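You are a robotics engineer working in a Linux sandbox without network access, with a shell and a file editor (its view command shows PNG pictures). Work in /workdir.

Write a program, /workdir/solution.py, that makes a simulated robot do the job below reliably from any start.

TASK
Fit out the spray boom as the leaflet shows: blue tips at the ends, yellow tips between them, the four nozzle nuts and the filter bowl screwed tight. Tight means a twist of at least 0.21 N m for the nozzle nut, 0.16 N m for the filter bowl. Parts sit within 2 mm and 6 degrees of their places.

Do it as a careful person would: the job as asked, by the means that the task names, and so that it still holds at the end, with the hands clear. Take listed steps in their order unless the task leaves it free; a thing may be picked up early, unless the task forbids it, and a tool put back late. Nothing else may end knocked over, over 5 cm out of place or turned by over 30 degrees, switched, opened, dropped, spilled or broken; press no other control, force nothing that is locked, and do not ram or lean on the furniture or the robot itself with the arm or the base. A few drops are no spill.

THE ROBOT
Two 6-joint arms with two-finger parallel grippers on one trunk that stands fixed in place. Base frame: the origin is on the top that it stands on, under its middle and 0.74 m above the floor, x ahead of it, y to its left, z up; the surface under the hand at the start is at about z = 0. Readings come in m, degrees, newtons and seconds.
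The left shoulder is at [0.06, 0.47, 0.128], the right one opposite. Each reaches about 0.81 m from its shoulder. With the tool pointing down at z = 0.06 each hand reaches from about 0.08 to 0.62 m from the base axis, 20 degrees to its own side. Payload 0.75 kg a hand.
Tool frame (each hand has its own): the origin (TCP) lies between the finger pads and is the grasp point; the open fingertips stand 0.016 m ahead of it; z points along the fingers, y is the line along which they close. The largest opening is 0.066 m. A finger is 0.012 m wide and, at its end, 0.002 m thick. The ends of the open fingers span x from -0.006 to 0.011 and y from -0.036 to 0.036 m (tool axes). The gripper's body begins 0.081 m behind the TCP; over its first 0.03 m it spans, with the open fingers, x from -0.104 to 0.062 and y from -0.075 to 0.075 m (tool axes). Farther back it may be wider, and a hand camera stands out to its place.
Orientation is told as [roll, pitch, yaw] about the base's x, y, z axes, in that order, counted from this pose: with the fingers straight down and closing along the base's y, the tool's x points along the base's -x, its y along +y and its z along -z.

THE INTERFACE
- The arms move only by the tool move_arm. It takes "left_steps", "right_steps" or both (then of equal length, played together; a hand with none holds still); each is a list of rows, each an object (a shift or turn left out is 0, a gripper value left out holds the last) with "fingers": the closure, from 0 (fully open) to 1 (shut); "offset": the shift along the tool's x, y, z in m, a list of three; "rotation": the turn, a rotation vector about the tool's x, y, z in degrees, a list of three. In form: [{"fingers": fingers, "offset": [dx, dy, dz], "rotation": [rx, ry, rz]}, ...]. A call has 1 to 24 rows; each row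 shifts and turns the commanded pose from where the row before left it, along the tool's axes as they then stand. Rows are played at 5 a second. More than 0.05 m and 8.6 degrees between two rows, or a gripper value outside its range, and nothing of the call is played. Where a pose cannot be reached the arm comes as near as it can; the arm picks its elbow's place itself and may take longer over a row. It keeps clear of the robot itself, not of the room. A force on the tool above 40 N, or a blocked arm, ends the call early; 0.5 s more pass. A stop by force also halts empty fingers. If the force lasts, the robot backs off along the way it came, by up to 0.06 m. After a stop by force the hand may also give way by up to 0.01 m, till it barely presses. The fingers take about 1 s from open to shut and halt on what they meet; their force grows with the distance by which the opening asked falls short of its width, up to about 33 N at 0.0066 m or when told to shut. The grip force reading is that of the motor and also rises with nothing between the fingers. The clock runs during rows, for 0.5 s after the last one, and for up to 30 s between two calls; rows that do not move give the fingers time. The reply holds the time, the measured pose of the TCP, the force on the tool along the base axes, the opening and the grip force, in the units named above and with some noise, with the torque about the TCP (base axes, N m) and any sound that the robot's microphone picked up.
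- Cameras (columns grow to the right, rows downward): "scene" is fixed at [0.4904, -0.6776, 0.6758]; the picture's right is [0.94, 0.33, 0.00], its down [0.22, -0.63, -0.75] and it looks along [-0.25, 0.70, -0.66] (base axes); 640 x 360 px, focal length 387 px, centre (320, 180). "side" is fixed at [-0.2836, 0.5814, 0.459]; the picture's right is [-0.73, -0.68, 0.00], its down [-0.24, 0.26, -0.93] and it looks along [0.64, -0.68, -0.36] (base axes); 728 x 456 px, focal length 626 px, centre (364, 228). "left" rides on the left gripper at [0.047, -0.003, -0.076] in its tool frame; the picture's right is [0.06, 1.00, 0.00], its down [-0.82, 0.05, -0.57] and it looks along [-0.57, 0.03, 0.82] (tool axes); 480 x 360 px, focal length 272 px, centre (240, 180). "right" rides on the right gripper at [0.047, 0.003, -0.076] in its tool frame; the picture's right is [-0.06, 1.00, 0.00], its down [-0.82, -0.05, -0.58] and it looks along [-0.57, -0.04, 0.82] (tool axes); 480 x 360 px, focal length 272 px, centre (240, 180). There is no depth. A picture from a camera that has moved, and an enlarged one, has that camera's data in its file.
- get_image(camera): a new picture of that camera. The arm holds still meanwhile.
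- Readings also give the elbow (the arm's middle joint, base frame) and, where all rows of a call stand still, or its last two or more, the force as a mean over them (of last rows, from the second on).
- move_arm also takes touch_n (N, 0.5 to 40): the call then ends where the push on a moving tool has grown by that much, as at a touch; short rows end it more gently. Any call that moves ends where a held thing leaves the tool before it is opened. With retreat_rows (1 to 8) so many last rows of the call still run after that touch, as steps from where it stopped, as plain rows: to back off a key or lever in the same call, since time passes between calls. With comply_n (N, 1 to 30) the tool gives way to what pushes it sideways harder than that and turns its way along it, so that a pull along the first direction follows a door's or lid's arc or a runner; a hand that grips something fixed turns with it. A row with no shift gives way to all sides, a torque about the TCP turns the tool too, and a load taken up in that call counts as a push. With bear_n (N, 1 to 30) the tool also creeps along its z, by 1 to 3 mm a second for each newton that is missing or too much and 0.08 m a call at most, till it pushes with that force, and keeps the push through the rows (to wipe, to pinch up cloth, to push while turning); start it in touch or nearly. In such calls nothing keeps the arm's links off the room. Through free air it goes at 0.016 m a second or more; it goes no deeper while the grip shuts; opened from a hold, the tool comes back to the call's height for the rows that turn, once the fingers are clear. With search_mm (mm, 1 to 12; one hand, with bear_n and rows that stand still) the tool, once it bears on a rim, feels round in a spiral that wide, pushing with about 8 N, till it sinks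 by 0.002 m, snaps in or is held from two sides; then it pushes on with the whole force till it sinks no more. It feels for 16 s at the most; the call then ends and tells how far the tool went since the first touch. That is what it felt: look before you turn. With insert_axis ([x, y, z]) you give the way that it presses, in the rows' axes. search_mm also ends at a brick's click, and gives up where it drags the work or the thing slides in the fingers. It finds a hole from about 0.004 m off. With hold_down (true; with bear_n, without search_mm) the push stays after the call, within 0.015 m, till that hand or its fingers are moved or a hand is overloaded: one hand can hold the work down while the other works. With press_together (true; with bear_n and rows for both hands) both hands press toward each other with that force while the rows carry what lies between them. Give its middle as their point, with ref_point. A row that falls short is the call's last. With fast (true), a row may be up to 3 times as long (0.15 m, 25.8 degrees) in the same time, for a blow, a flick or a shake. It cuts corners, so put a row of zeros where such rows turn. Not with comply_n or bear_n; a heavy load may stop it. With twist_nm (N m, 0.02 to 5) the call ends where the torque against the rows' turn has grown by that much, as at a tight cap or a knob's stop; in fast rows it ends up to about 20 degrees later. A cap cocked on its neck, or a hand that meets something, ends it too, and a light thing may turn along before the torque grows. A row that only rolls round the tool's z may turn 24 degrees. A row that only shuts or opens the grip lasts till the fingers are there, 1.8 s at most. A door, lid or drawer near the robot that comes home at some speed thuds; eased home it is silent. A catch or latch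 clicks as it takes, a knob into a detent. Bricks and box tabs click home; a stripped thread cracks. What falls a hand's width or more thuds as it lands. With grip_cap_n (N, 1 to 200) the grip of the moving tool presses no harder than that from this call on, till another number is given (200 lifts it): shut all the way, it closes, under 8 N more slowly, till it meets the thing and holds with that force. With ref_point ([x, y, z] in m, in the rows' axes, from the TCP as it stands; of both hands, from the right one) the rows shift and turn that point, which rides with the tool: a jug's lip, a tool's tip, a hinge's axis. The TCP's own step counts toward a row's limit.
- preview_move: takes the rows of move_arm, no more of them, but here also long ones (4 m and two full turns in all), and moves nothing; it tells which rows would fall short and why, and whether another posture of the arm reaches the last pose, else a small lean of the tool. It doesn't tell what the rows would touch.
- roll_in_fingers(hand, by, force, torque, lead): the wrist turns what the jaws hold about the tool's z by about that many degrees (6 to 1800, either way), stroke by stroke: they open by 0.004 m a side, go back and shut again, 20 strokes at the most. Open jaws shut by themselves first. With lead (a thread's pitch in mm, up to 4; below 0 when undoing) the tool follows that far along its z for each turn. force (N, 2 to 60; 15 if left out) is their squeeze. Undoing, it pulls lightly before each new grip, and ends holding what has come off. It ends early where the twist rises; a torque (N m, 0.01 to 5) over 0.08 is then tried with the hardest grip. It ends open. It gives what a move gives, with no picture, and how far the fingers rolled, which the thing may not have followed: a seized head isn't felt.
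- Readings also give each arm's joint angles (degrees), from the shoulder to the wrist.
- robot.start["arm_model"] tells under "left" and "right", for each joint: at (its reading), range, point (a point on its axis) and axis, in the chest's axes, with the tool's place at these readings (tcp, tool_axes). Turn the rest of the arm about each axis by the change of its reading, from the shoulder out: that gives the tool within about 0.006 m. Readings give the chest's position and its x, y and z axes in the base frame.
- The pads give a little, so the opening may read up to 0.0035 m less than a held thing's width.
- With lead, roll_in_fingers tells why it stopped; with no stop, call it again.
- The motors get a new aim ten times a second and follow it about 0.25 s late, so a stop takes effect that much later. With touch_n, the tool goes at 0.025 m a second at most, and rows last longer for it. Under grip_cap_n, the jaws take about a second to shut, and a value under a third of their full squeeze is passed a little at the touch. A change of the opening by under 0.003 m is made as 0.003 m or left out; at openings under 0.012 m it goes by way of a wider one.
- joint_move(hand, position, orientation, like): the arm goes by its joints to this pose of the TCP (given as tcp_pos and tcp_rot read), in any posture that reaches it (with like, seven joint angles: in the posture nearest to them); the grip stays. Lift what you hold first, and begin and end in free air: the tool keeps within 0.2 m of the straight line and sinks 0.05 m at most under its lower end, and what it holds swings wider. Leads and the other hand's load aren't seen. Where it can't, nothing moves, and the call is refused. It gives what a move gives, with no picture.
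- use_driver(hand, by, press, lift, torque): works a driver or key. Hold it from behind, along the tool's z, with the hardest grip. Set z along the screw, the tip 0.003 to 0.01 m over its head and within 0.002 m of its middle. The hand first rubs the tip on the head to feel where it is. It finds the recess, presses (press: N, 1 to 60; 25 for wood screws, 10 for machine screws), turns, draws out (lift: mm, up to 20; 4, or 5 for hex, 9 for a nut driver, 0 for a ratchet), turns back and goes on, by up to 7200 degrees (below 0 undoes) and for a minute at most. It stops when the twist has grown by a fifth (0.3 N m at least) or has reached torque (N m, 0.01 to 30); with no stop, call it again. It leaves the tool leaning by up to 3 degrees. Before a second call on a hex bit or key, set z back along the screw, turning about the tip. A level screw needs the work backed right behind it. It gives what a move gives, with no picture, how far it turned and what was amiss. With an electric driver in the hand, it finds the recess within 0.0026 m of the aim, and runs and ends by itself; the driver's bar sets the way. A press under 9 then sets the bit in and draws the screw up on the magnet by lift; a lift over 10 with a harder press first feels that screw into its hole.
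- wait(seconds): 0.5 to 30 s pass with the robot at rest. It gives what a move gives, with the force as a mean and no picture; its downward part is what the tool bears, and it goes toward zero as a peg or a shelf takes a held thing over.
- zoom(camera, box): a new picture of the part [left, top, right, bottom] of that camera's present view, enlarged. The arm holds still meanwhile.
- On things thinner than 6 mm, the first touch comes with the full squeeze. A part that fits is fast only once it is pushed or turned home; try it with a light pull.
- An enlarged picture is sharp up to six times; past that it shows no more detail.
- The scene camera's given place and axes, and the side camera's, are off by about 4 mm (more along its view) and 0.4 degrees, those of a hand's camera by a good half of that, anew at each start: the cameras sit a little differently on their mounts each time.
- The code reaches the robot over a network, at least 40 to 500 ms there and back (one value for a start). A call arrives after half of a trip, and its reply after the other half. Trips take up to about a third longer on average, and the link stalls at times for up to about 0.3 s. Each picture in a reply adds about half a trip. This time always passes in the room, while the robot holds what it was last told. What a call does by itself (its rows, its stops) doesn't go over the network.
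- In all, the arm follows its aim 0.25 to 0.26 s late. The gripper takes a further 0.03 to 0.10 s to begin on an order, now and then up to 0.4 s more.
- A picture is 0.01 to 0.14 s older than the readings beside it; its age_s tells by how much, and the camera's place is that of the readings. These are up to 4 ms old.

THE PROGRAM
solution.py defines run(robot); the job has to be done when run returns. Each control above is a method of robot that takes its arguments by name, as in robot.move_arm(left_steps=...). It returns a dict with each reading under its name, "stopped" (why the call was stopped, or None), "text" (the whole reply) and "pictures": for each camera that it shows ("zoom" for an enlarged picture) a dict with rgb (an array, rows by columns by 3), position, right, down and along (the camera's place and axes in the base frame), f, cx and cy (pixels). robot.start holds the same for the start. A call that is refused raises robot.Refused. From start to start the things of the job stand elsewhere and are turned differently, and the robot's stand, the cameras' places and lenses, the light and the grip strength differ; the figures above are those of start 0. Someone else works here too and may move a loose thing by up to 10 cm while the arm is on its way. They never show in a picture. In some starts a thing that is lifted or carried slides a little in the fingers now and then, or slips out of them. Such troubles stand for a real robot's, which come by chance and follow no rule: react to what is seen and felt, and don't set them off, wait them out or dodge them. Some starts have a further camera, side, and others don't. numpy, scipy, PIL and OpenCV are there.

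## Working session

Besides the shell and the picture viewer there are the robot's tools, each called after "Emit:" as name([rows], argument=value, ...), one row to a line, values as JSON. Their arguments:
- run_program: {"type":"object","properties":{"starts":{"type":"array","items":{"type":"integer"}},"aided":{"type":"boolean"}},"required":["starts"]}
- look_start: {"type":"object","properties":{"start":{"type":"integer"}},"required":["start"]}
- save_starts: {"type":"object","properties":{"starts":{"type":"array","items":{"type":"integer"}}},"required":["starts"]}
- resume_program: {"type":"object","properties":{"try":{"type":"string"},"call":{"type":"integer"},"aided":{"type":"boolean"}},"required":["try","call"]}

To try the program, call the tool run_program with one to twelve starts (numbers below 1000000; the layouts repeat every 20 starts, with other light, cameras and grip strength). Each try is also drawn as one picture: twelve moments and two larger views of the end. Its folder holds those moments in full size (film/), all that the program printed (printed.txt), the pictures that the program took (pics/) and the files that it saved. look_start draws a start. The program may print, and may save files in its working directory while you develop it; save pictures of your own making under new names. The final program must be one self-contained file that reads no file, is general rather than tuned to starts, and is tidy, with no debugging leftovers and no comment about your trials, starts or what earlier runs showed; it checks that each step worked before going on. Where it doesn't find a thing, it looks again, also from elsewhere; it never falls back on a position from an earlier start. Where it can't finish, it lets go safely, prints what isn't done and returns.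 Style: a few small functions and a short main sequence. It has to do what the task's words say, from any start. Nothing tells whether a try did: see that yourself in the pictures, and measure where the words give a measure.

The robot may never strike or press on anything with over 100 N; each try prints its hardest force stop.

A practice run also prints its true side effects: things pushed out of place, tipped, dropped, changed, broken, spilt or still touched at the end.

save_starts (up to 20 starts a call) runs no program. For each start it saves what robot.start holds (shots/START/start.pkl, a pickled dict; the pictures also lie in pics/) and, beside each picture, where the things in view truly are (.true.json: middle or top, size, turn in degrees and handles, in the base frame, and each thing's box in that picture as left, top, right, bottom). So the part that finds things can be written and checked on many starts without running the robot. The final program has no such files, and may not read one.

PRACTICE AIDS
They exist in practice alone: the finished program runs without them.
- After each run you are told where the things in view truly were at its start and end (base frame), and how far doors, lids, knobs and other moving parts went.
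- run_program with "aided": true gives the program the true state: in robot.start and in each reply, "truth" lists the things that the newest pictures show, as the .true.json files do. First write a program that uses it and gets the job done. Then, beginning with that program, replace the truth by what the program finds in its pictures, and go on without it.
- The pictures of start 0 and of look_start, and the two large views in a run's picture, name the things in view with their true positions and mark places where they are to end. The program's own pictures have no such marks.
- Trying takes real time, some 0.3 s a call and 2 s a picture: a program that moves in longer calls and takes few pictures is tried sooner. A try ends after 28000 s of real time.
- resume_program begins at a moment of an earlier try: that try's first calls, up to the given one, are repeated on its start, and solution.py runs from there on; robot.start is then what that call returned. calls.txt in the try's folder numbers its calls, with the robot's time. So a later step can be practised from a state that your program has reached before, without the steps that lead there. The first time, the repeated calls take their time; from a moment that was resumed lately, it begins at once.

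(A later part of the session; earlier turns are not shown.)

```bash
cd /workdir && ls && wc -l src/* exp/* && cat src/a_geometry.py src/b_shapes.py src/c_fit.py
```

```text
bias.pkl
build.py
cams0.pkl
dbg.py
dev.py
exp
f1.py
f2.py
f3.py
f4.py
fitdev.py
kin.py
lay.py
pics
rect.py
runs
shots
solution.py
src
start0
t1.py
tile.py
v
   75 src/a_geometry.py
   70 src/b_shapes.py
  157 src/c_fit.py
  161 src/d_arm.py
   97 exp/common.py
   21 exp/e1.py
   19 exp/e2.py
   24 exp/e3.py
   18 exp/e4.py
   12 exp/e5.py
  654 total
"""Fit out the spray boom: strainers, tips, nuts, line filter and bowl, in the leaflet's order.

The arms' readings are too coarse for these fits, so all fine work is steered by the hand
cameras: outlines of the boom, the parts and the fingertips are fitted to the pictures' edges.
Lengths are in metres, except in the tables of shapes, which are in millimetres.
"""
from collections import namedtuple
from dataclasses import dataclass

import cv2
import numpy as np
from numpy.linalg import inv, norm
from scipy.ndimage import map_coordinates
from scipy.spatial.transform import Rotation

MM = 0.001
DEG = np.pi / 180
UP = np.array([0.0, 0.0, 1.0])
POINTING_DOWN = np.diag([-1.0, 1.0, -1.0])


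class Trouble(Exception):
    """A step did not work out."""


# ---------------------------------------------------------------- geometry

def pose(position=(0, 0, 0), axes=np.eye(3)):
    frame = np.eye(4)
    frame[:3, :3], frame[:3, 3] = axes, position
    return frame


def turn(vector):
    return cv2.Rodrigues(np.asarray(vector, float))[0]


def turn_vector(axes):
    return Rotation.from_matrix(axes).as_rotvec()


def carry(frame, points):
    return np.asarray(points) @ frame[:3, :3].T + frame[:3, 3]


def nudged(frame, change, pivot=None):
    """The frame shifted by change[:3] and turned by change[3:] about the pivot."""
    pivot = frame[:3, 3] if pivot is None else pivot
    spin = turn(change[3:])
    return pose(pivot + change[:3] - spin @ pivot, spin) @ frame


def gap(frame, goal):
    """The shift and the turn that take the frame to the goal."""
    return np.r_[goal[:3, 3] - frame[:3, 3], turn_vector(goal[:3, :3] @ frame[:3, :3].T)]


def raised(frame, height):
    return pose(height * UP) @ frame


def unit(vector):
    return vector / np.maximum(norm(vector, axis=-1, keepdims=True), 1e-12)


def swing(start, end):
    """The least turn that takes one direction to another."""
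    axis = np.cross(start, end)
    return turn(unit(axis) * np.arctan2(norm(axis), start @ end))


def angle_between(a, b):
    return np.arccos(np.clip(unit(a) @ unit(b), -1, 1))


# ---------------------------------------------------------------- shapes

# A convex piece of a thing, with the tone that is stronger inside its outline than outside.
# A mark is a flat patch that shows only from the side that its normal points to.
Piece = namedtuple("Piece", "tone points normal", defaults=[None])


def lathe(*profile, y=0):
    a = np.arange(36) * 10 * DEG
    return MM * np.vstack([np.c_[r * np.cos(a), y + r * np.sin(a), z + 0 * a] for r, z in profile])


def block(half_x, half_y, heights, corner, y=0):
    a = (np.arange(20) + 0.5) * 18 * DEG
    rim = np.c_[np.cos(a), np.sin(a)]
    rim = np.sign(rim) * (np.array([half_x, half_y]) - corner) + corner * rim + [0, y]
    return MM * np.vstack([np.c_[rim, z + 0 * a] for z in heights])


def placed(shape, frame):
    return [Piece(p.tone, carry(frame, p.points), None if p.normal is None else frame[:3, :3] @ p.normal)
            for p in shape]


def tip_shape(tone):
    return [Piece(tone, lathe((4.2, 0), (4.7, 0.5), (4.7, 4))),
            Piece(tone, lathe((9.5, 4), (9.5, 6.5))),
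            Piece(tone, lathe((6, 6.5), (6, 17.4), (4.3, 19))),
            Piece("hole", lathe((0.9, 19)), UP)]


SHAPES = {
    "strainer": [Piece("white", lathe((6.5, 0), (7, 0.5), (7, 26))),
                 Piece("white", lathe((9.5, 26), (9.5, 30))),
                 Piece("hole", lathe((5, 29)), UP)],
    "blue tip": tip_shape("blue"),
    "yellow tip": tip_shape("yellow"),
    "red tip": tip_shape("red"),
    "nut": [Piece("red", lathe((14.2, 0), (14.2, 17))),
            Piece("red", lathe((13.75, 17), (13.75, 19.3), (13, 20))),
            Piece("hole", lathe((6.5, 20)), UP),
            Piece("hole", lathe((10.8, 0)), -UP)],
    "filter": [Piece("red", lathe((8.5, 0), (9, 0.5), (9, 4.5))),
               Piece("grey", lathe((9, 4.5), (9, 36))),
               Piece("red", lathe((9, 36), (9, 41), (8, 42)))],
    "bowl": [Piece("dark", lathe((17.6, 0), (17.6, 12))),
             Piece("grey", lathe((15.5, 12), (15.5, 48), (14.5, 49)))],
}

# The boom's frame lies on the table under the filter neck, with y along the pipe
# and x toward the brass inlet.
STEMS = (-180, -60, 60, 180)
INLET = np.array([35, 0, 27]) * MM
PLATE = [Piece("white", np.vstack([block(24, half, [10], 4) for half in range(225, 0, -20)]))]
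BOOM = ([Piece("dark", block(12.65, 12.65, [10.4 if abs(y) < 100 else 18, 39.8], 2.5, y)) for y in STEMS]
        + [Piece("dark", block(16, 17.5, [10.4, 39.8], 3))]
        + [Piece("dark", lathe((13.5, 40), (13.5, 51), (12.5, 52))), Piece("hole", lathe((9.3, 50.8)), UP)]
        + [Piece("dark", lathe((10.5, 40), (10.5, 67), (9.5, 68), y=y)) for y in STEMS]
        + [Piece("hole", lathe((7.3, 66.9), y=y), UP) for y in STEMS])

# Corners of one finger in the tool's frame, with y counted from its pad.
FINGERTIP = MM * np.array([[8.64, 0.03, 16.44], [-1.13, -0.1, 16.06], [8.64, 1.64, 16.44], [-1.13, 1.64, 16.06],
                           [14.68, 14.97, -14], [-12.12, 3.05, -14]])
FINGER_ROOT = MM * np.array([[20, 3, -35], [20, 26, -35], [-20, 26, -35], [-20, 3, -35], [25, 70, -50], [-25, 5, -50]])


def finger_pair(corners, opening):
    return [(corners + [0, opening / 2, 0]) * [1, side, 1] for side in (-1, 1)]


# ---------------------------------------------------------------- fitting outlines to pictures

TONES = {
    "red": lambda r, g, b: (r - g) / 70,
    "grey": lambda r, g, b: ((r + b) / 2 - g) / 35,
    "blue": lambda r, g, b: (b - (r + g) / 2) / 90,
    "yellow": lambda r, g, b: ((r + g) / 2 - b) / 90,
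    "white": lambda r, g, b: r / 90,
    "dark": lambda r, g, b: -np.minimum(np.maximum(g, b), 120) / 60,
    "hole": lambda r, g, b: -1.5 * np.log((r + g + b) / 3 + 12),
}


class View:
    """A picture, its camera's pose, and the part of it that the fingers hide."""

    def __init__(self, picture, camera):
        self.rgb = cv2.GaussianBlur(picture["rgb"].astype(np.float32), (0, 0), 0.7)
        self.camera = camera
        self.focal, self.centre = picture["f"], np.array([picture["cx"], picture["cy"]])
        self.hidden = np.zeros(self.rgb.shape[:2], np.uint8)
        self.tones = {}

    def tone(self, name):
        if name not in self.tones:
            self.tones[name] = TONES[name](*self.rgb.transpose(2, 0, 1))
        return self.tones[name]

    def depth(self, points):
        return (points - self.camera[:3, 3]) @ self.camera[:3, 2]

    def project(self, points):
        local = (points - self.camera[:3, 3]) @ self.camera[:3, :3]
        return local[..., :2] / np.maximum(local[..., 2:], 0.005) * self.focal + self.centre

    def on_level(self, pixels, height):
        """Where the rays through these pixels meet a level plane."""
        flat = (np.asarray(pixels, float) - self.centre) / self.focal
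        rays = flat @ self.camera[:3, :2].T + self.camera[:3, 2]
        return self.camera[:3, 3] + rays * (height - self.camera[2, 3]) / np.minimum(rays[..., 2:], -0.05)

    def cover(self, points, margin=0):
        """Mask of the convex hull of the points."""
        mask = np.zeros_like(self.hidden)
        hull = cv2.convexHull(np.round(8 * (self.project(points) - 0.5)).astype(np.int32))
        cv2.fillConvexPoly(mask, hull, 1, shift=3)
        if margin:
            cv2.polylines(mask, [hull], True, 1, 2 * margin, shift=3)
        return mask

    def shows(self, pixels, border=3):
        height, width = self.hidden.shape
        inside = (pixels >= border).all(-1) & (pixels < [width - border, height - border]).all(-1)
        columns, rows = np.where(inside[..., None], pixels, 0).astype(int).T
        return inside & (self.hidden[rows, columns] == 0).T

    def sample(self, image, pixels):
        return map_coordinates(image, [pixels[..., 1] - 0.5, pixels[..., 0] - 0.5], order=1, mode="nearest")


def outline(view, shape):
    """Visible points on the outlines of a shape's pieces, their outward normals and their tones."""
    hulls = []
    for piece in shape:
        points = piece.points[view.depth(piece.points) > 0.02]
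        facing = piece.normal is None or unit(view.camera[:3, 3] - piece.points[0]) @ piece.normal > 0.4
        if len(points) > 2 and facing:
            pixels = view.project(points)
            order = cv2.convexHull(pixels.astype(np.float32), returnPoints=False)[:, 0]
            sides = np.roll(pixels[order], -1, 0) - pixels[order]
            hulls.append((piece, points[order], pixels[order], sides, unit(sides[:, ::-1] * [1, -1])))
    found = [(np.zeros((0, 3)), np.zeros((0, 2)), np.zeros(0, "U6"))]
    for n, (piece, corners, _, sides, normals) in enumerate(hulls):
        ends = np.r_[0, np.cumsum(norm(sides, axis=1))]
        at = np.interp(np.arange(0, ends[-1], np.clip(ends[-1] / 60, 2, 6)), ends, np.arange(len(ends)))
        side, share = np.minimum(at.astype(int), len(corners) - 1), at[:, None] % 1
        points = corners[side] * (1 - share) + np.roll(corners, -1, 0)[side] * share
        pixels = view.project(points)
        keep = view.shows(pixels)
        for m, (other, _, other_pixels, _, other_normals) in enumerate(hulls):
            merges = other.tone == piece.tone and piece.normal is None
            if m != n and other.normal is None and (merges or m > n) and keep.any():
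                keep &= (pixels @ other_normals.T - (other_pixels * other_normals).sum(1)).max(1) > 1.5
        found.append((points[keep], normals[side[keep]], np.full(keep.sum(), piece.tone, "U6")))
    return [np.concatenate(column) for column in zip(*found)]


def edge_offsets(view, pixels, normals, tones, reach):
    """How far along each normal its tone falls off, in pixels (nan where it doesn't)."""
    steps = np.arange(-reach - 1, reach + 1.01, 0.5)
    profiles = np.zeros((len(pixels), len(steps)))
    for name in set(tones):
        mine = tones == name
        profiles[mine] = view.sample(view.tone(name), pixels[mine, None] + steps[:, None] * normals[mine, None])
    fall, steps = profiles[:, :-4] - profiles[:, 4:], steps[2:-2]
    before, peak, after = fall[:, :-2], fall[:, 1:-1], fall[:, 2:]
    merit = np.where((peak >= before) & (peak > after) & (peak > 0.1), np.sqrt(np.abs(peak)), 0)
    best = np.arange(len(pixels)), np.argmax(merit * np.exp(-0.5 * (steps[1:-1] / reach) ** 2), axis=1)
    bend = np.minimum(before[best] - 2 * peak[best] + after[best], -1e-6)
    return np.where(merit[best] > 0, steps[1:-1][best[1]] + 0.25 * (before[best] - after[best]) / bend, np.nan)


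Fit = namedtuple("Fit", "frame score count")


def fit_edges(views, edges, frame, spread, reach, pivot=None):
    """Move a frame till its edges lie on the pictures' edges.

    edges(view, frame) lists them; spread says how far each shift and turn about the pivot is
    likely to go; reach is how far the first search for edges goes. The score is the share of
    edge points that found their match.
    """
    pivot = frame[:3, 3] if pivot is None else pivot
    spread, change, matched = np.asarray(spread, float), np.zeros(6), [np.zeros(0)]
    for step in range(9):
        now, normal, target, matched = nudged(frame, change, pivot), np.eye(6), -change / (spread + 1e-12), []
        for view in views:
            points, normals, tones = edges(view, now)
            if len(points) < 6:
                matched.append(np.zeros(1))
                continue
            pixels = view.project(points)
            per_metre = view.focal / np.median(view.depth(points))
            close = max(1.0, 0.3 * MM * per_metre)
            search = max(2 * close, reach * per_metre * 0.62 ** step)
            offsets = edge_offsets(view, pixels, normals, tones, search)
            matched.append(np.abs(offsets) < close)
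            weights = np.nan_to_num(1 / (1 + (3 * offsets / search) ** 2)) / (0.7 * search) ** 2
            arms = points - pivot - change[:3]
            motions = [np.broadcast_to(e, arms.shape) for e in np.eye(3)] + [np.cross(e, arms) for e in np.eye(3)]
            slopes = np.array([((view.project(points + 1e-5 * m) - pixels) * normals).sum(1) for m in motions])
            slopes *= 1e5 * spread[:, None]
            normal += slopes * weights @ slopes.T
            target += slopes * weights @ np.nan_to_num(offsets)
        change = change + spread * np.linalg.solve(normal, target)
    matched = np.concatenate(matched)
    return Fit(nudged(frame, change, pivot), matched.mean(), int(matched.sum()))


def fit_shape(views, shape, frame, spread, reach, pivot=None):
    return fit_edges(views, lambda view, now: outline(view, placed(shape, now)), frame, spread, reach, pivot)


def finger_edges(view, tool, opening):
    """Points, normals and tones of the fingertips' outlines."""
    points, normals = [], []
    for side, corners in zip((-1, 1), finger_pair(FINGERTIP, opening)):
        corners = carry(tool, corners)
        for a, b, count in ((4, 2, 20), (2, 0, 3), (0, 1, 16), (1, 5, 20)):
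            points.append(np.linspace(corners[a], corners[b], count + 4)[2:-2])
            along = unit(view.project(corners[b]) - view.project(corners[a]))
            normals.append(np.tile(side * along[::-1] * [-1, 1], (count, 1)))
    points, normals = np.vstack(points), np.vstack(normals)
    keep = view.shows(view.project(points))
    return points[keep], normals[keep], np.full(keep.sum(), "dark")
```

```bash
cd /workdir && cat src/d_arm.py exp/common.py exp/e3.py exp/e5.py build.py
```

```text
# ---------------------------------------------------------------- the arms

JOINTS = [0, 1, 3, 4, 5, 6]
SLACK = np.array([0.12, 0.7, 0.45, 0.12, 0.25, 0.15]) * DEG
STIFFNESS = 370
FULL_OPENING = 0.066


class Chain:
    """One arm's joints, from the model that the robot gives."""

    def __init__(self, start, name):
        model, chest = start["arm_model"][name], np.array(start["chest position"])
        self.home, self.limits = np.radians(model["at"])[JOINTS], np.radians(model["range"])[JOINTS]
        self.points, self.axes = np.array(model["point"])[JOINTS] + chest, unit(np.array(model["axis"])[JOINTS])
        self.tool = pose(chest + model["tcp"], Rotation.from_matrix(np.transpose(model["tool_axes"])).as_matrix())

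    def forward(self, angles):
        """The tool's pose at these angles, and how it moves with each of them."""
        frame, axes, points = np.eye(4), [], []
        for axis, point, angle in zip(self.axes, self.points, angles - self.home):
            axes.append(frame[:3, :3] @ axis)
            points.append(carry(frame, point))
            spin = turn(axis * angle)
            frame = frame @ pose(point - spin @ point, spin)
        frame = frame @ self.tool
        return frame, np.c_[np.cross(axes, frame[:3, 3] - points), axes].T

    def solve(self, goal, angles):
        """The angles near the given ones that bring the tool nearest to the goal."""
        for _ in range(40):
            frame, slopes = self.forward(angles)
            step = np.linalg.solve(slopes.T @ slopes + 1e-5 * np.eye(6), slopes.T @ gap(frame, goal))
            angles = angles + step / max(1, np.abs(step).max() / 0.4)
            if np.abs(step).max() < 1e-5:
                break
        return angles

    def posture(self, goal):
        angles = self.solve(goal, self.home)
        angles[5] = (angles[5] + np.pi) % (2 * np.pi) - np.pi
        return angles


def camera_frame(picture):
    axes = np.c_[picture["right"], picture["down"], picture["along"]]
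    return pose(picture["position"], Rotation.from_matrix(axes).as_matrix())


class Arm:
    """An arm, moved in terms of where its tool truly is."""

    def __init__(self, robot, name):
        self.robot, self.name, self.chain = robot, name, Chain(robot.start, name)
        self.note(robot.start)
        self.given_mount = inv(self.reading) @ camera_frame(robot.start["pictures"][name])
        self.mount = self.given_mount
        self.error = np.zeros(6)
        self.aim, self.play, self.bend = self.reading, np.zeros(6), np.zeros(6)

    @property
    def tool(self):
        return nudged(self.reading, self.error)

    def note(self, reply):
        axes = Rotation.from_euler("xyz", reply[self.name + "_tcp_rot"], degrees=True).as_matrix()
        self.reading = pose(reply[self.name + "_tcp_pos"], axes @ POINTING_DOWN)
        self.angles = np.radians(reply[self.name + "_joint angles"])[JOINTS]
        self.opening, self.force = reply[self.name + "_width"], reply[self.name + "_wrist_force"][2]
        self.twist = reply[self.name + "_torque"][2]
        self.reply = reply
        return reply

    def send(self, aims, **options):
        rows = []
        for aim in aims:
            step, self.aim = inv(self.aim) @ aim, aim
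            rows.append({"offset": step[:3, 3].tolist(), "rotation": (turn_vector(step[:3, :3]) / DEG).tolist()})
        for first in range(0, len(rows), 24):
            reply = self.note(self.robot.move_arm(**{self.name + "_steps": rows[first:first + 24]}, **options))
            if reply["stopped"]:
                break
        return reply

    def follow(self, path, **options):
        """Pass through these tool poses. Each joint is sent ahead by its sag and by its slack."""
        angles = self.chain.solve(self.reading, self.angles)
        sag = self.chain.solve(self.aim, angles) - angles - SLACK * self.play
        aims, self.bend = [], np.zeros(6)
        for frame in path:
            before, angles = angles, self.chain.solve(nudged(frame, -self.error), angles)
            self.play = np.clip(self.play + (angles - before) / (0.02 * DEG), -1, 1)
            aims.append(self.chain.forward(angles + sag + SLACK * self.play)[0])
        return self.send(aims, **options)

    def line(self, goal, stride):
        """Poses on the straight way to the goal, easing in and out, with the wrist inside its range."""
        start, first = self.tool, self.chain.solve(self.tool, self.angles)
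        last = self.chain.posture(goal)
        swept = np.abs(last - first)
        count = int(1.5 * max(norm(gap(start, goal)[:3]) / stride, (swept[[0, 3, 4, 5]].sum()) / (7 * DEG))) + 1
        shares = (1 - np.cos(np.arange(1, count + 1) / count * np.pi)) / 2
        return [pose(start[:3, 3] + s * (goal - start)[:3, 3], self.chain.forward(first + s * (last - first))[0][:3, :3])
                for s in shares]

    def go(self, goal, stride=0.03, **options):
        return self.follow(self.line(goal, stride), **options)

    def sink(self, point, target, force, steer_above=-1.0):
        """Sink in small steps till a point of the tool is at the target or the tool pushes with that force.

        Sinking keeps the joints sliding, so the point can be steered finely. What a step falls
        short by is turned into a straight downward push. Returns the push, which stays on.
        """
        slopes = self.chain.forward(self.angles)[1]
        give = slopes @ slopes[2] / STIFFNESS
        stride, lean = min(2 * MM, 4 * give[2]), give / give[2] - np.r_[UP, 0, 0, 0]
        at, push, short, forces = carry(self.tool, point), 0, 0, [self.force]
        while at[2] > target[2] + stride / 3 and push < force and self.force < 34:
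            step = np.r_[0.55 * (target - at)[:2] * (at[2] > steer_above), -stride, 0, 0, 0] - short * lean
            self.send([nudged(self.aim, step)])
            before, at = at, carry(self.tool, point)
            short = stride - (before - at)[2]
            self.bend += short * give / give[2]
            push = self.force - min(np.median(forces[:4]), 9)
            forces.append(self.force)
            log('   sink',np.r_[at[:2]-target[:2],at[2]]*1000,'bend',round(self.bend[2]*1000,1),round(self.bend[2]/give[2],1),'F',self.reply[self.name+'_wrist_force'],'tilt',self.tool[:2,2]/DEG)
        return push

    def unload(self):
        self.send([nudged(self.aim, self.bend * share) for share in (0.5, 1)])
        self.bend = np.zeros(6)

    def fingers(self, opening, **options):
        row = {"fingers": float(np.clip(1 - opening / FULL_OPENING, 0, 1))}
        return self.note(self.robot.move_arm(**{self.name + "_steps": [row]}, **options))

    def look(self, box=None):
        """A picture from the hand's camera, or an enlarged part of it."""
        reply = self.robot.zoom(camera=self.name, box=box) if box else self.robot.get_image(camera=self.name)
        picture = reply["pictures"]["zoom" if box else self.name]
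        self.reading = camera_frame(picture) @ inv(self.given_mount)
        view = View(picture, self.tool @ self.mount)
        for corners in finger_pair(np.vstack([FINGERTIP, FINGER_ROOT]), self.opening):
            view.hidden |= view.cover(carry(self.tool, corners), int(view.focal / 130))
        return view

    def find_mount(self):
        """Find the camera's true place on the hand from where it sees the fingertips."""
        self.fingers(0.02)
        view = self.look([180, 90, 300, 180])
        view.camera, view.hidden = self.given_mount, 0 * view.hidden
        fit = fit_edges([view], lambda v, tool: finger_edges(v, tool, self.opening), np.eye(4), [3 * MM] * 3 + [0] * 3, 8 * MM)
        self.mount = inv(fit.frame) @ self.given_mount
        return fit.score


def down(x, y, z, yaw=0, pitch=0):
    return pose([x, y, z], turn(yaw * DEG * UP) @ turn([0, pitch * DEG, 0]) @ POINTING_DOWN)


import pickle,copy
np.set_printoptions(linewidth=200,suppress=True,precision=2)
KN={'tip strainer':'strainer','blue spray tip':'blue tip','yellow spray tip':'yellow tip','red spray tip':'red tip','nozzle nut':'nut','line filter':'filter','filter bowl':'bowl'}
LOGF=open('log.txt','w'); NPIC=[0]
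def log(*a): print(*a,file=LOGF,flush=True)
def show(view,shapes,txt=''):
    im=(255*(np.clip(view.rgb[:,:,::-1],0,255)/255.)**.7).astype(np.uint8).copy()
    for sh in shapes:
        for u in view.project(outline(view,sh)[0]): cv2.circle(im,tuple(np.round((u-.5)*16).astype(int)),11,(255,0,255),-1,cv2.LINE_AA,4)
    cv2.putText(im,f'{NPIC[0]} {txt}',(4,14),0,.45,(0,255,255),1)
    cv2.imwrite(f'd{NPIC[0]:03d}.jpg',im); NPIC[0]+=1
def truth(robot,h,name,near):
    T=[t for t in robot.get_image(camera=h)['truth'] if KN.get(t['name'],t['name'])==name]
    if not T: return None
    return min(T,key=lambda t:norm(np.array(t['centre'][:2])-near[:2]))
def state(a,tag):
    r=a.reply; n=a.name
    log(f'{tag:10}',a.tool[:3,3]*1000,'F',r[n+'_wrist_force'],'T',r[n+'_torque'],'w',r[n+'_width'],'g',r[n+'_gripper_force'],r['stopped'],r['clock'])
def localise(a,views,shape,spread,reach,tag=''):
    f=fit_shape(views,shape,np.eye(4),spread,reach,a.tool[:3,3])
    tool=inv(f.frame)@a.tool; old=a.error; a.error=gap(a.reading,tool)
    for v in views: v.camera=inv(f.frame)@v.camera
    log(' localise',tag,a.error[:3]*1000,a.error[3:]/DEG,round(f.score,2),f.count)
    for v in views: show(v,[shape],f'{tag} {f.score:.2f}')
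    return f
def first_fix(a,shape):
    v=a.look(); best=None; cam=v.camera
    for b in [np.r_[0,0,0,np.array([x,y,z])*DEG] for x in(-3,0,3) for y in(-3,0,3) for z in (-3,3)]:
        f=fit_shape([v],shape,nudged(np.eye(4),b,a.tool[:3,3]),[.01]*3+[.05]*3,.012,a.tool[:3,3])
        if best is None or f.count>best.count: best=f
    a.error=gap(a.reading,inv(best.frame)@a.tool); v.camera=inv(best.frame)@cam
    localise(a,[v],shape,[.005]*3+[.02]*3,.003,'first')
NEAR=[150,60,330,195]
GRIP={'strainer':(36,19),'blue tip':(26,12),'yellow tip':(26,12),'nut':(21,29),'filter':(44,18),'bowl':(45,31)}
def pick(a,kind,at,yaw,force=200):
    h,w=GRIP[kind]; sh=SHAPES[kind]; top=max(p.points[:,2].max() for p in sh)
    P=pose(at,turn(yaw*DEG*UP)); grip=pose([0,0,h*MM],POINTING_DOWN)
    over=top+.0163+.012-h*MM
    a.go(pose([*a.tool[:2,3],.15],a.tool[:3,:3])); a.go(pose([*at[:2],.14],(P@grip)[:3,:3]))
    a.fingers((w+18)*MM)
    for lift,reach in((over+.02,.012),(over,.003)):
        a.go(raised(P@grip,lift),.015)
        v=a.look(NEAR if reach<.01 else None)
        f=fit_shape([v],sh,P,[.01,.01,.004,0,0,0],reach); P=f.frame
        log(' part',kind,P[:3,3]*1000,round(f.score,2),f.count); show(v,[placed(sh,P)],f'{kind} {f.score:.2f}')
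    a.go(raised(P@grip,.008),.008); a.sink(np.zeros(3),(P@grip)[:3,3],6); state(a,'at grip')
    a.fingers(0,grip_cap_n=force); state(a,'shut')
    hold=inv(a.tool)@P
    a.go(raised(a.tool,.03),.008); state(a,'lifted')
    return in_hand(a,a.look(NEAR),kind,hold)
def in_hand(a,v,kind,hold):
    u=copy.copy(v); u.camera=a.mount
    f=fit_shape([u],SHAPES[kind],hold,[.002,.002,.002,1*DEG,4*DEG,0],.003,np.array([0,0,.01]))
    log(' in hand',hold[:3,3]*1000,'->',f.frame[:3,3]*1000,'axis',f.frame[:2,2]/DEG,round(f.score,2),f.count); show(u,[placed(SHAPES[kind],f.frame)],f'hand {f.score:.2f}')
    return f.frame
def hide(a,v,kind,hold):
    for p in placed(SHAPES[kind],a.tool@hold): v.hidden|=v.cover(p.points,int(v.focal/130))
def insert(a,kind,hold,seat,yaw,rim,floor,world,force,clear=0):
    S=pose(seat,turn(yaw*DEG*UP)); goal=lambda z:raised(S,z-seat[2])@inv(hold); top=max(rim,clear); at=lambda z:np.r_[seat[:2],z]
    a.go(pose([*a.tool[:2,3],.155],a.tool[:3,:3])); a.go(goal(top+.04)); a.go(goal(top+.03),.01)
    v=a.look(); hide(a,v,kind,hold); localise(a,[v],world,[.005]*3+[.02]*3,.008,'wide')
    a.go(goal(top+.015),.01)
    a.sink(hold[:3,3],at(top+.009),6)
    v=a.look(); z=a.look(NEAR); hold=in_hand(a,z,kind,hold); hide(a,v,kind,hold); hide(a,z,kind,hold)
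    localise(a,[v,z],world,[.002]*3+[.01]*3,.002,'near'); log('  axis',(a.tool@hold)[:2,2]/DEG)
    ok=a.sink(hold[:3,3],at(floor),force,rim-.001); state(a,f'in {ok:.1f}')
    in_hand(a,a.look(NEAR),kind,hold)
    return hold
class Counting:
    def __init__(s,r): s.r=r; s.n=0; s.start=r.start; s.Refused=r.Refused
    def __getattr__(s,k):
        def f(**kw): s.n+=1; return getattr(s.r,k)(**kw)
        return f
def ckpt(robot,arms,**kw):
    d=[{k:(v.__dict__ if k=='chain' else v) for k,v in a.__dict__.items() if k not in('robot','reply')} for a in arms]
    pickle.dump((d,kw),open(f'ck{robot.n}.pkl','wb')); log('CHECKPOINT',robot.n)
def restore(robot):
    import base64
    d,kw=pickle.loads(base64.b64decode(STATE)); arms=[]
    for x in d:
        a=Arm.__new__(Arm); a.__dict__.update(x); a.chain=Chain.__new__(Chain); a.chain.__dict__.update(x['chain']); a.robot=robot; arms.append(a)
    return arms,kw
def release(a,robot,kind,seat,shape=None):
    a.unload(); state(a,'unloaded'); a.fingers(a.opening+.016); state(a,'open'); a.go(raised(a.tool,.02),.008); state(a,'up')
    shape=shape or SHAPES[kind]
    v=a.look(NEAR); f=fit_shape([v],shape,pose(seat),[.002]*3+[0]*3,.003); show(v,[placed(shape,f.frame)]); log('seated',(f.frame[:3,3]-seat)*1000,f.score)
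    log(truth(robot,a.name,kind,seat))
BOOMS={0:(220,-50),1:(220,-50),2:(120,-50),3:(170,-50),4:(220,-50),5:(220,-50),6:(170,0),7:(170,-100),8:(170,-50),9:(170,0),10:(220,-50),11:(270,-100),12:(170,-100),13:(120,0),14:(120,50),15:(270,-100),16:(170,50),17:(170,-100),18:(120,-50),19:(170,0)}
def setup(robot,n):
    L,R=Arm(robot,'left'),Arm(robot,'right')
    for a,s in((L,1),(R,-1)):
        r=robot.joint_move(hand=a.name,position=[.25,s*.42,.22],orientation=[0,0,0]); a.note(r); a.aim=down(.25,s*.42,.22)
    T={}
    for t in robot.start['truth']: T.setdefault(KN.get(t['name'],t['name']),[]).append(t)
    c=BOOMS[n]; B=pose([c[0]*MM-.013,c[1]*MM,0])
    return L,R,T,B
def foot(t): return np.array(t['centre'][:2]+[t['foot_top_z'][0]])
def push_home(a,seat,top,high,opening):
    tip=np.array([3.75,0,16.3])*MM
    a.fingers(opening); a.go(down(*seat[:2],high+.008)@pose(-tip),.008)
    p=a.sink(tip,np.r_[seat[:2],top-.003],28,high+.001); state(a,f'pushed {p:.1f}'); show(a.look(NEAR),[]); a.unload(); a.go(raised(a.tool,.02),.008)
def run(robot):
    robot=Counting(robot)
    L,R,T,B=setup(robot,7); a=R
    world=placed(BOOM,B); at=lambda y,z:carry(B,[0,y*MM,z*MM])
    log('mount',a.find_mount(),(a.mount-a.given_mount)[:3,3]*1000); a.fingers(.066)
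    a.go(down(B[0,3],B[1,3]-.06,.17)); first_fix(a,placed(PLATE,B)+world)
    hold=pick(a,'strainer',np.array([.287,-.176,0]),0)
    insert(a,'strainer',hold,at(-60,43),0,.068,.058,world,8); high=(a.tool@hold)[2,3]+.03; release(a,robot,'strainer',at(-60,high*1000-30),SHAPES['strainer'][1:])
    push_home(a,at(-60,43),.073,high,.0125); log(truth(robot,a.name,'strainer',at(-60,57)))
    world=world+placed(SHAPES['strainer'][1:],pose(at(-60,43)))
    hold=pick(a,'yellow tip',np.array([.299,-.273,.006]),0)
    insert(a,'yellow tip',hold,at(-60,69),0,.073,.066,world,22); release(a,robot,'yellow tip',at(-60,69),SHAPES['yellow tip'][1:])
    world=world+placed(SHAPES['yellow tip'][1:],pose(at(-60,69)))
    hold=pick(a,'filter',np.array([.234,-.062,0]),0)
    insert(a,'filter',hold,at(0,44),0,.052,.040,world,18); release(a,robot,'filter',at(0,44))
    world=world+placed(SHAPES['filter'],pose(at(0,44)))
    hold=pick(a,'nut',np.array([.32,-.021,0]),0)
    hold=insert(a,'nut',hold,at(-60,58),0,.070,.055,world,5,.088)
    log(truth(robot,a.name,'nut',at(-60,57)))
    ckpt(robot,[L,R],hold=hold,B=B)
def run(robot):
    robot=Counting(robot); robot.n=215
    (L,a),kw=restore(robot); a.note(robot.start); B=kw['B']; seat=carry(B,[0,-.06,.058])
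    def roll(deg,n,lead=0,**o):
        step=pose([0,0,lead*deg/360/n],turn([0,0,deg*DEG/n])); aims=[a.aim@np.linalg.matrix_power(step,i+1) for i in range(n)]
        r=a.send(aims,**o); log(f'roll {deg:4} j',round(a.angles[5]/DEG,1),'lag',round((turn_vector(a.reading[:3,:3].T@a.aim[:3,:3])[2])/DEG,1),(a.tool[:3,3]-seat)*1000,'F',r['right_wrist_force'],'T',r['right_torque'],r['right_width'],r['stopped'],[l for l in r['text'].splitlines() if 'sound' in l.lower()])
    a.unload(); roll(-96,4)
    for k in range(8):
        for i in range(8 if k<5 else 16): roll(24 if k<5 else 12,1,.002)
        log(truth(robot,a.name,'nut',seat))
        a.fingers(.039); roll(-192,8); a.fingers(0); state(a,'regrip')
        if k==4: ckpt(robot,[L,a],B=B)
import sys,glob
s=''.join(open(f).read() for f in sorted(glob.glob('/workdir/src/[a-y]_*.py')))
import base64
for f in sys.argv[1:] or ['/workdir/src/z_main.py']:
    s+='STATE=%r\n'%base64.b64encode(open(f,'rb').read()) if f.endswith('.pkl') else open(f).read()
open('/workdir/solution.py','w').write(s)
compile(s,'solution.py','exec')
print(len(s.splitlines()),'lines')
```

```bash
cd /workdir && tail -30 runs/020_start7/log.txt | cut -c1-220; head -20 runs/021_start7/log.txt | cut -c1-250; head -8 runs/021_start7/calls.txt | cut -c1-400; tail -5 runs/020_start7/calls.txt | cut -c1-400
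```

```text
 in hand [-0.7   1.16 20.18] -> [-0.7  -0.08 20.56] axis [ 0.14 -0.33] 0.78 112
 localise wide [ 6.35 -2.61 -0.2 ] [-0.71 -1.25  3.17] 0.67 278
   sink [ -0.03   0.2  100.73] bend -0.8 -1.6 F [1.0, 0.8, 4.6] tilt [-0.23 -0.57]
   sink [-0.1   0.27 98.83] bend -0.7 -1.4 F [0.8, 1.7, 4.6] tilt [-0.13 -0.37]
   sink [ 0.    0.17 97.93] bend 0.4 0.8 F [0.9, -0.1, 4.8] tilt [-0.13 -0.37]
   sink [ 0.    0.27 96.53] bend 1.0 2.0 F [0.6, 0.1, 3.9] tilt [-0.13 -0.37]
 in hand [-0.7  -0.08 20.56] -> [-0.75 -0.1  20.72] axis [-0.14 -0.35] 0.77 111
 localise near [ 6.56 -2.59 -0.56] [-0.64 -1.23  3.23] 0.64 264
  axis [ 0.29 -0.12]
   sink [ 0.06 -0.06 93.82] bend 1.0 1.9 F [0.6, 1.1, 5.7] tilt [-0.16 -0.21]
   sink [ 0.06 -0.3  91.12] bend 0.2 0.5 F [0.7, 0.1, 5.4] tilt [-0.16 -0.31]
   sink [ 0.16 -0.2  89.32] bend 0.4 0.8 F [0.6, 1.2, 4.2] tilt [-0.16 -0.31]
   sink [-0.54  0.6  87.02] bend 0.1 0.2 F [-0.2, 0.9, 3.7] tilt [-0.16 -0.31]
   sink [-0.64 -0.06 84.92] bend -0.0 -0.1 F [0.5, 0.9, 4.6] tilt [-0.16 -0.21]
   sink [-0.34  0.54 83.52] bend 0.5 1.1 F [0.5, -0.1, 4.8] tilt [-0.16 -0.21]
   sink [-0.84 -0.7  80.82] bend -0.2 -0.4 F [0.3, 1.2, 4.2] tilt [-0.16 -0.31]
   sink [-0.34  0.4  78.62] bend -0.4 -0.8 F [0.2, 0.8, 4.7] tilt [-0.16 -0.32]
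   sink [-0.44  0.7  77.02] bend -0.0 -0.0 F [-0.1, 1.5, 4.1] tilt [-0.16 -0.32]
   sink [-0.44  0.1  75.12] bend 0.1 0.1 F [-0.2, 1.5, 4.5] tilt [-0.16 -0.32]
   sink [-0.64 -0.36 73.02] bend -0.1 -0.1 F [-0.7, 1.7, 4.8] tilt [-0.16 -0.22]
   sink [-0.34  0.6  70.72] bend -0.4 -0.8 F [0.4, 2.2, 4.4] tilt [-0.16 -0.32]
   sink [ 0.46  0.7  68.72] bend -0.4 -0.8 F [-0.3, 0.0, 4.4] tilt [-0.16 -0.32]
   sink [ 0.26  0.54 67.42] bend 0.3 0.5 F [-0.8, 0.6, 5.2] tilt [-0.16 -0.22]
   sink [ 0.76  0.58 66.42] bend 1.2 2.5 F [0.2, 1.2, 3.9] tilt [-0.16 -0.11]
   sink [ 0.86 -0.26 64.12] bend 0.9 1.9 F [0.7, 0.0, 7.5] tilt [-0.16 -0.21]
   sink [ 0.86 -0.26 64.12] bend 2.9 5.9 F [1.2, 2.7, 12.7] tilt [-0.16 -0.21]
in 7.9     [ 157.16 -160.09   84.84] F [1.2, 2.7, 12.7] T [-0.39, 0.05, -0.01] w 0.0278 g 26.3 None 190.5
 in hand [-0.75 -0.1  20.72] -> [-0.69 -0.06 20.4 ] axis [ 0.83 -0.46] 0.81 116
{'name': 'nozzle nut', 'centre': [0.155, -0.16, 0.075], 'size': [0.029, 0.029, 0.02], 'yaw': -106.0, 'tilt': 0, 'foot_top_z': [0.065, 0.085]}
CHECKPOINT 215
roll  -96 j 3.5 lag -24.8 [ -0.04 -19.99  26.54] F [-0.8, -4.1, 10.5] T [-0.21, -0.09, 0.1] 0.0 stopped in row 4 (right hand): the force on the tool passed its limit at 50 N (the readings are from after the stop); the commanded pose is now the measur
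roll   24 j 26.8 lag -23.8 [ -5.34 -17.49  26.74] F [-3.3, -3.7, 7.3] T [-0.3, 0.0, 0.09] 0.0 None []
roll   24 j 50.9 lag -23.8 [ -6.64 -15.69  27.14] F [-4.3, -3.6, 8.9] T [-0.25, -0.11, 0.11] 0.0 None []
roll   24 j 75.2 lag -23.4 [ -9.44 -14.19  27.14] F [-5.8, -5.6, 1.7] T [-0.14, -0.08, 0.12] 0.0 None []
roll   24 j 99.2 lag -23.8 [ -7.74 -14.59  27.14] F [-5.6, -7.4, 1.9] T [0.1, 0.02, -0.04] 0.0 None []
roll   24 j 123.3 lag -24.2 [ -5.34 -14.69  27.04] F [-3.4, -3.6, 2.7] T [-0.33, 0.05, 0.05] 0.0 None []
roll   24 j 147.2 lag -23.7 [ -7.34 -13.29  27.04] F [-4.1, -0.8, 5.8] T [-0.31, -0.01, 0.08] 0.0 None []
roll   24 j 170.8 lag -22.7 [-11.14 -11.69  26.94] F [-5.2, 1.4, 5.4] T [-0.34, -0.07, 0.18] 0.0 None []
roll   24 j 174.6 lag -2.8 [-11.64 -11.09  26.94] F [-6.3, -0.1, 5.1] T [-0.07, 0.08, 0.06] 0.0 None []
{'name': 'nozzle nut', 'centre': [0.165, -0.16, 0.077], 'size': [0.029, 0.029, 0.02], 'yaw': -103.0, 'tilt': 10, 'foot_top_z': [0.064, 0.089]}
roll -192 j -15.7 lag -6.0 [  1.96 -16.99  25.74] F [-0.6, -5.1, 2.9] T [0.28, -0.02, -0.13] 0.0392 None []
regrip     [ 158.56 -180.19   83.34] F [-0.7, -7.5, 8.5] T [0.36, -0.16, 0.04] w 0.0035 g 26.0 None 205.1
roll   24 j 6.5 lag -3.8 [ -1.84 -20.79  26.14] F [-2.5, -10.9, 11.7] T [0.38, -0.06, 0.11] 0.0 None []
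roll   24 j 31.0 lag -4.1 [ -4.94 -18.59  27.04] F [-4.5, -10.6, 12.0] T [-0.19, 0.09, 0.03] 0.0 None []
roll   24 j 55.0 lag -4.0 [ -6.54 -16.09  27.54] F [-4.1, -6.8, 7.7] T [-0.23, 0.17, 0.0] 0.0 None []
roll   24 j 78.8 lag -3.3 [ -8.94 -14.49  27.24] F [-6.0, -7.0, 6.4] T [-0.34, -0.11, 0.14] 0.0 None []
roll   24 j 102.9 lag -3.4 [ -8.94 -12.99  27.14] F [-6.3, -3.2, 4.7] T [0.06, -0.12, 0.02] 0.0 None []
roll   24 j 126.6 lag -3.6 [ -6.04 -13.79  26.14] F [-5.3, -7.9, 1.6] T [0.14, -0.18, 0.1] 0.0 None []
roll   24 j 150.6 lag -3.4 [ -8.44 -12.89  26.14] F [-3.4, 1.6, 7.2] T [-0.29, 0.02, 0.13] 0.0 None []
roll   24 j 174.3 lag -2.4 [-12.34 -10.89  25.84] F [-5.2, 3.0, 6.4] T [-0.34, -0.09, 0.21] 0.0 None []
1 1.9 s joint_move
2 3.5 s joint_move
3 4.8 s move_arm
4 4.9 s zoom
5 6.3 s move_arm
6 11.7 s move_arm
7 13.1 s move_arm
8 13.2 s get_image
211 189.0 s move_arm
212 189.8 s move_arm
213 190.5 s move_arm
214 190.6 s zoom
215 190.7 s get_image
```

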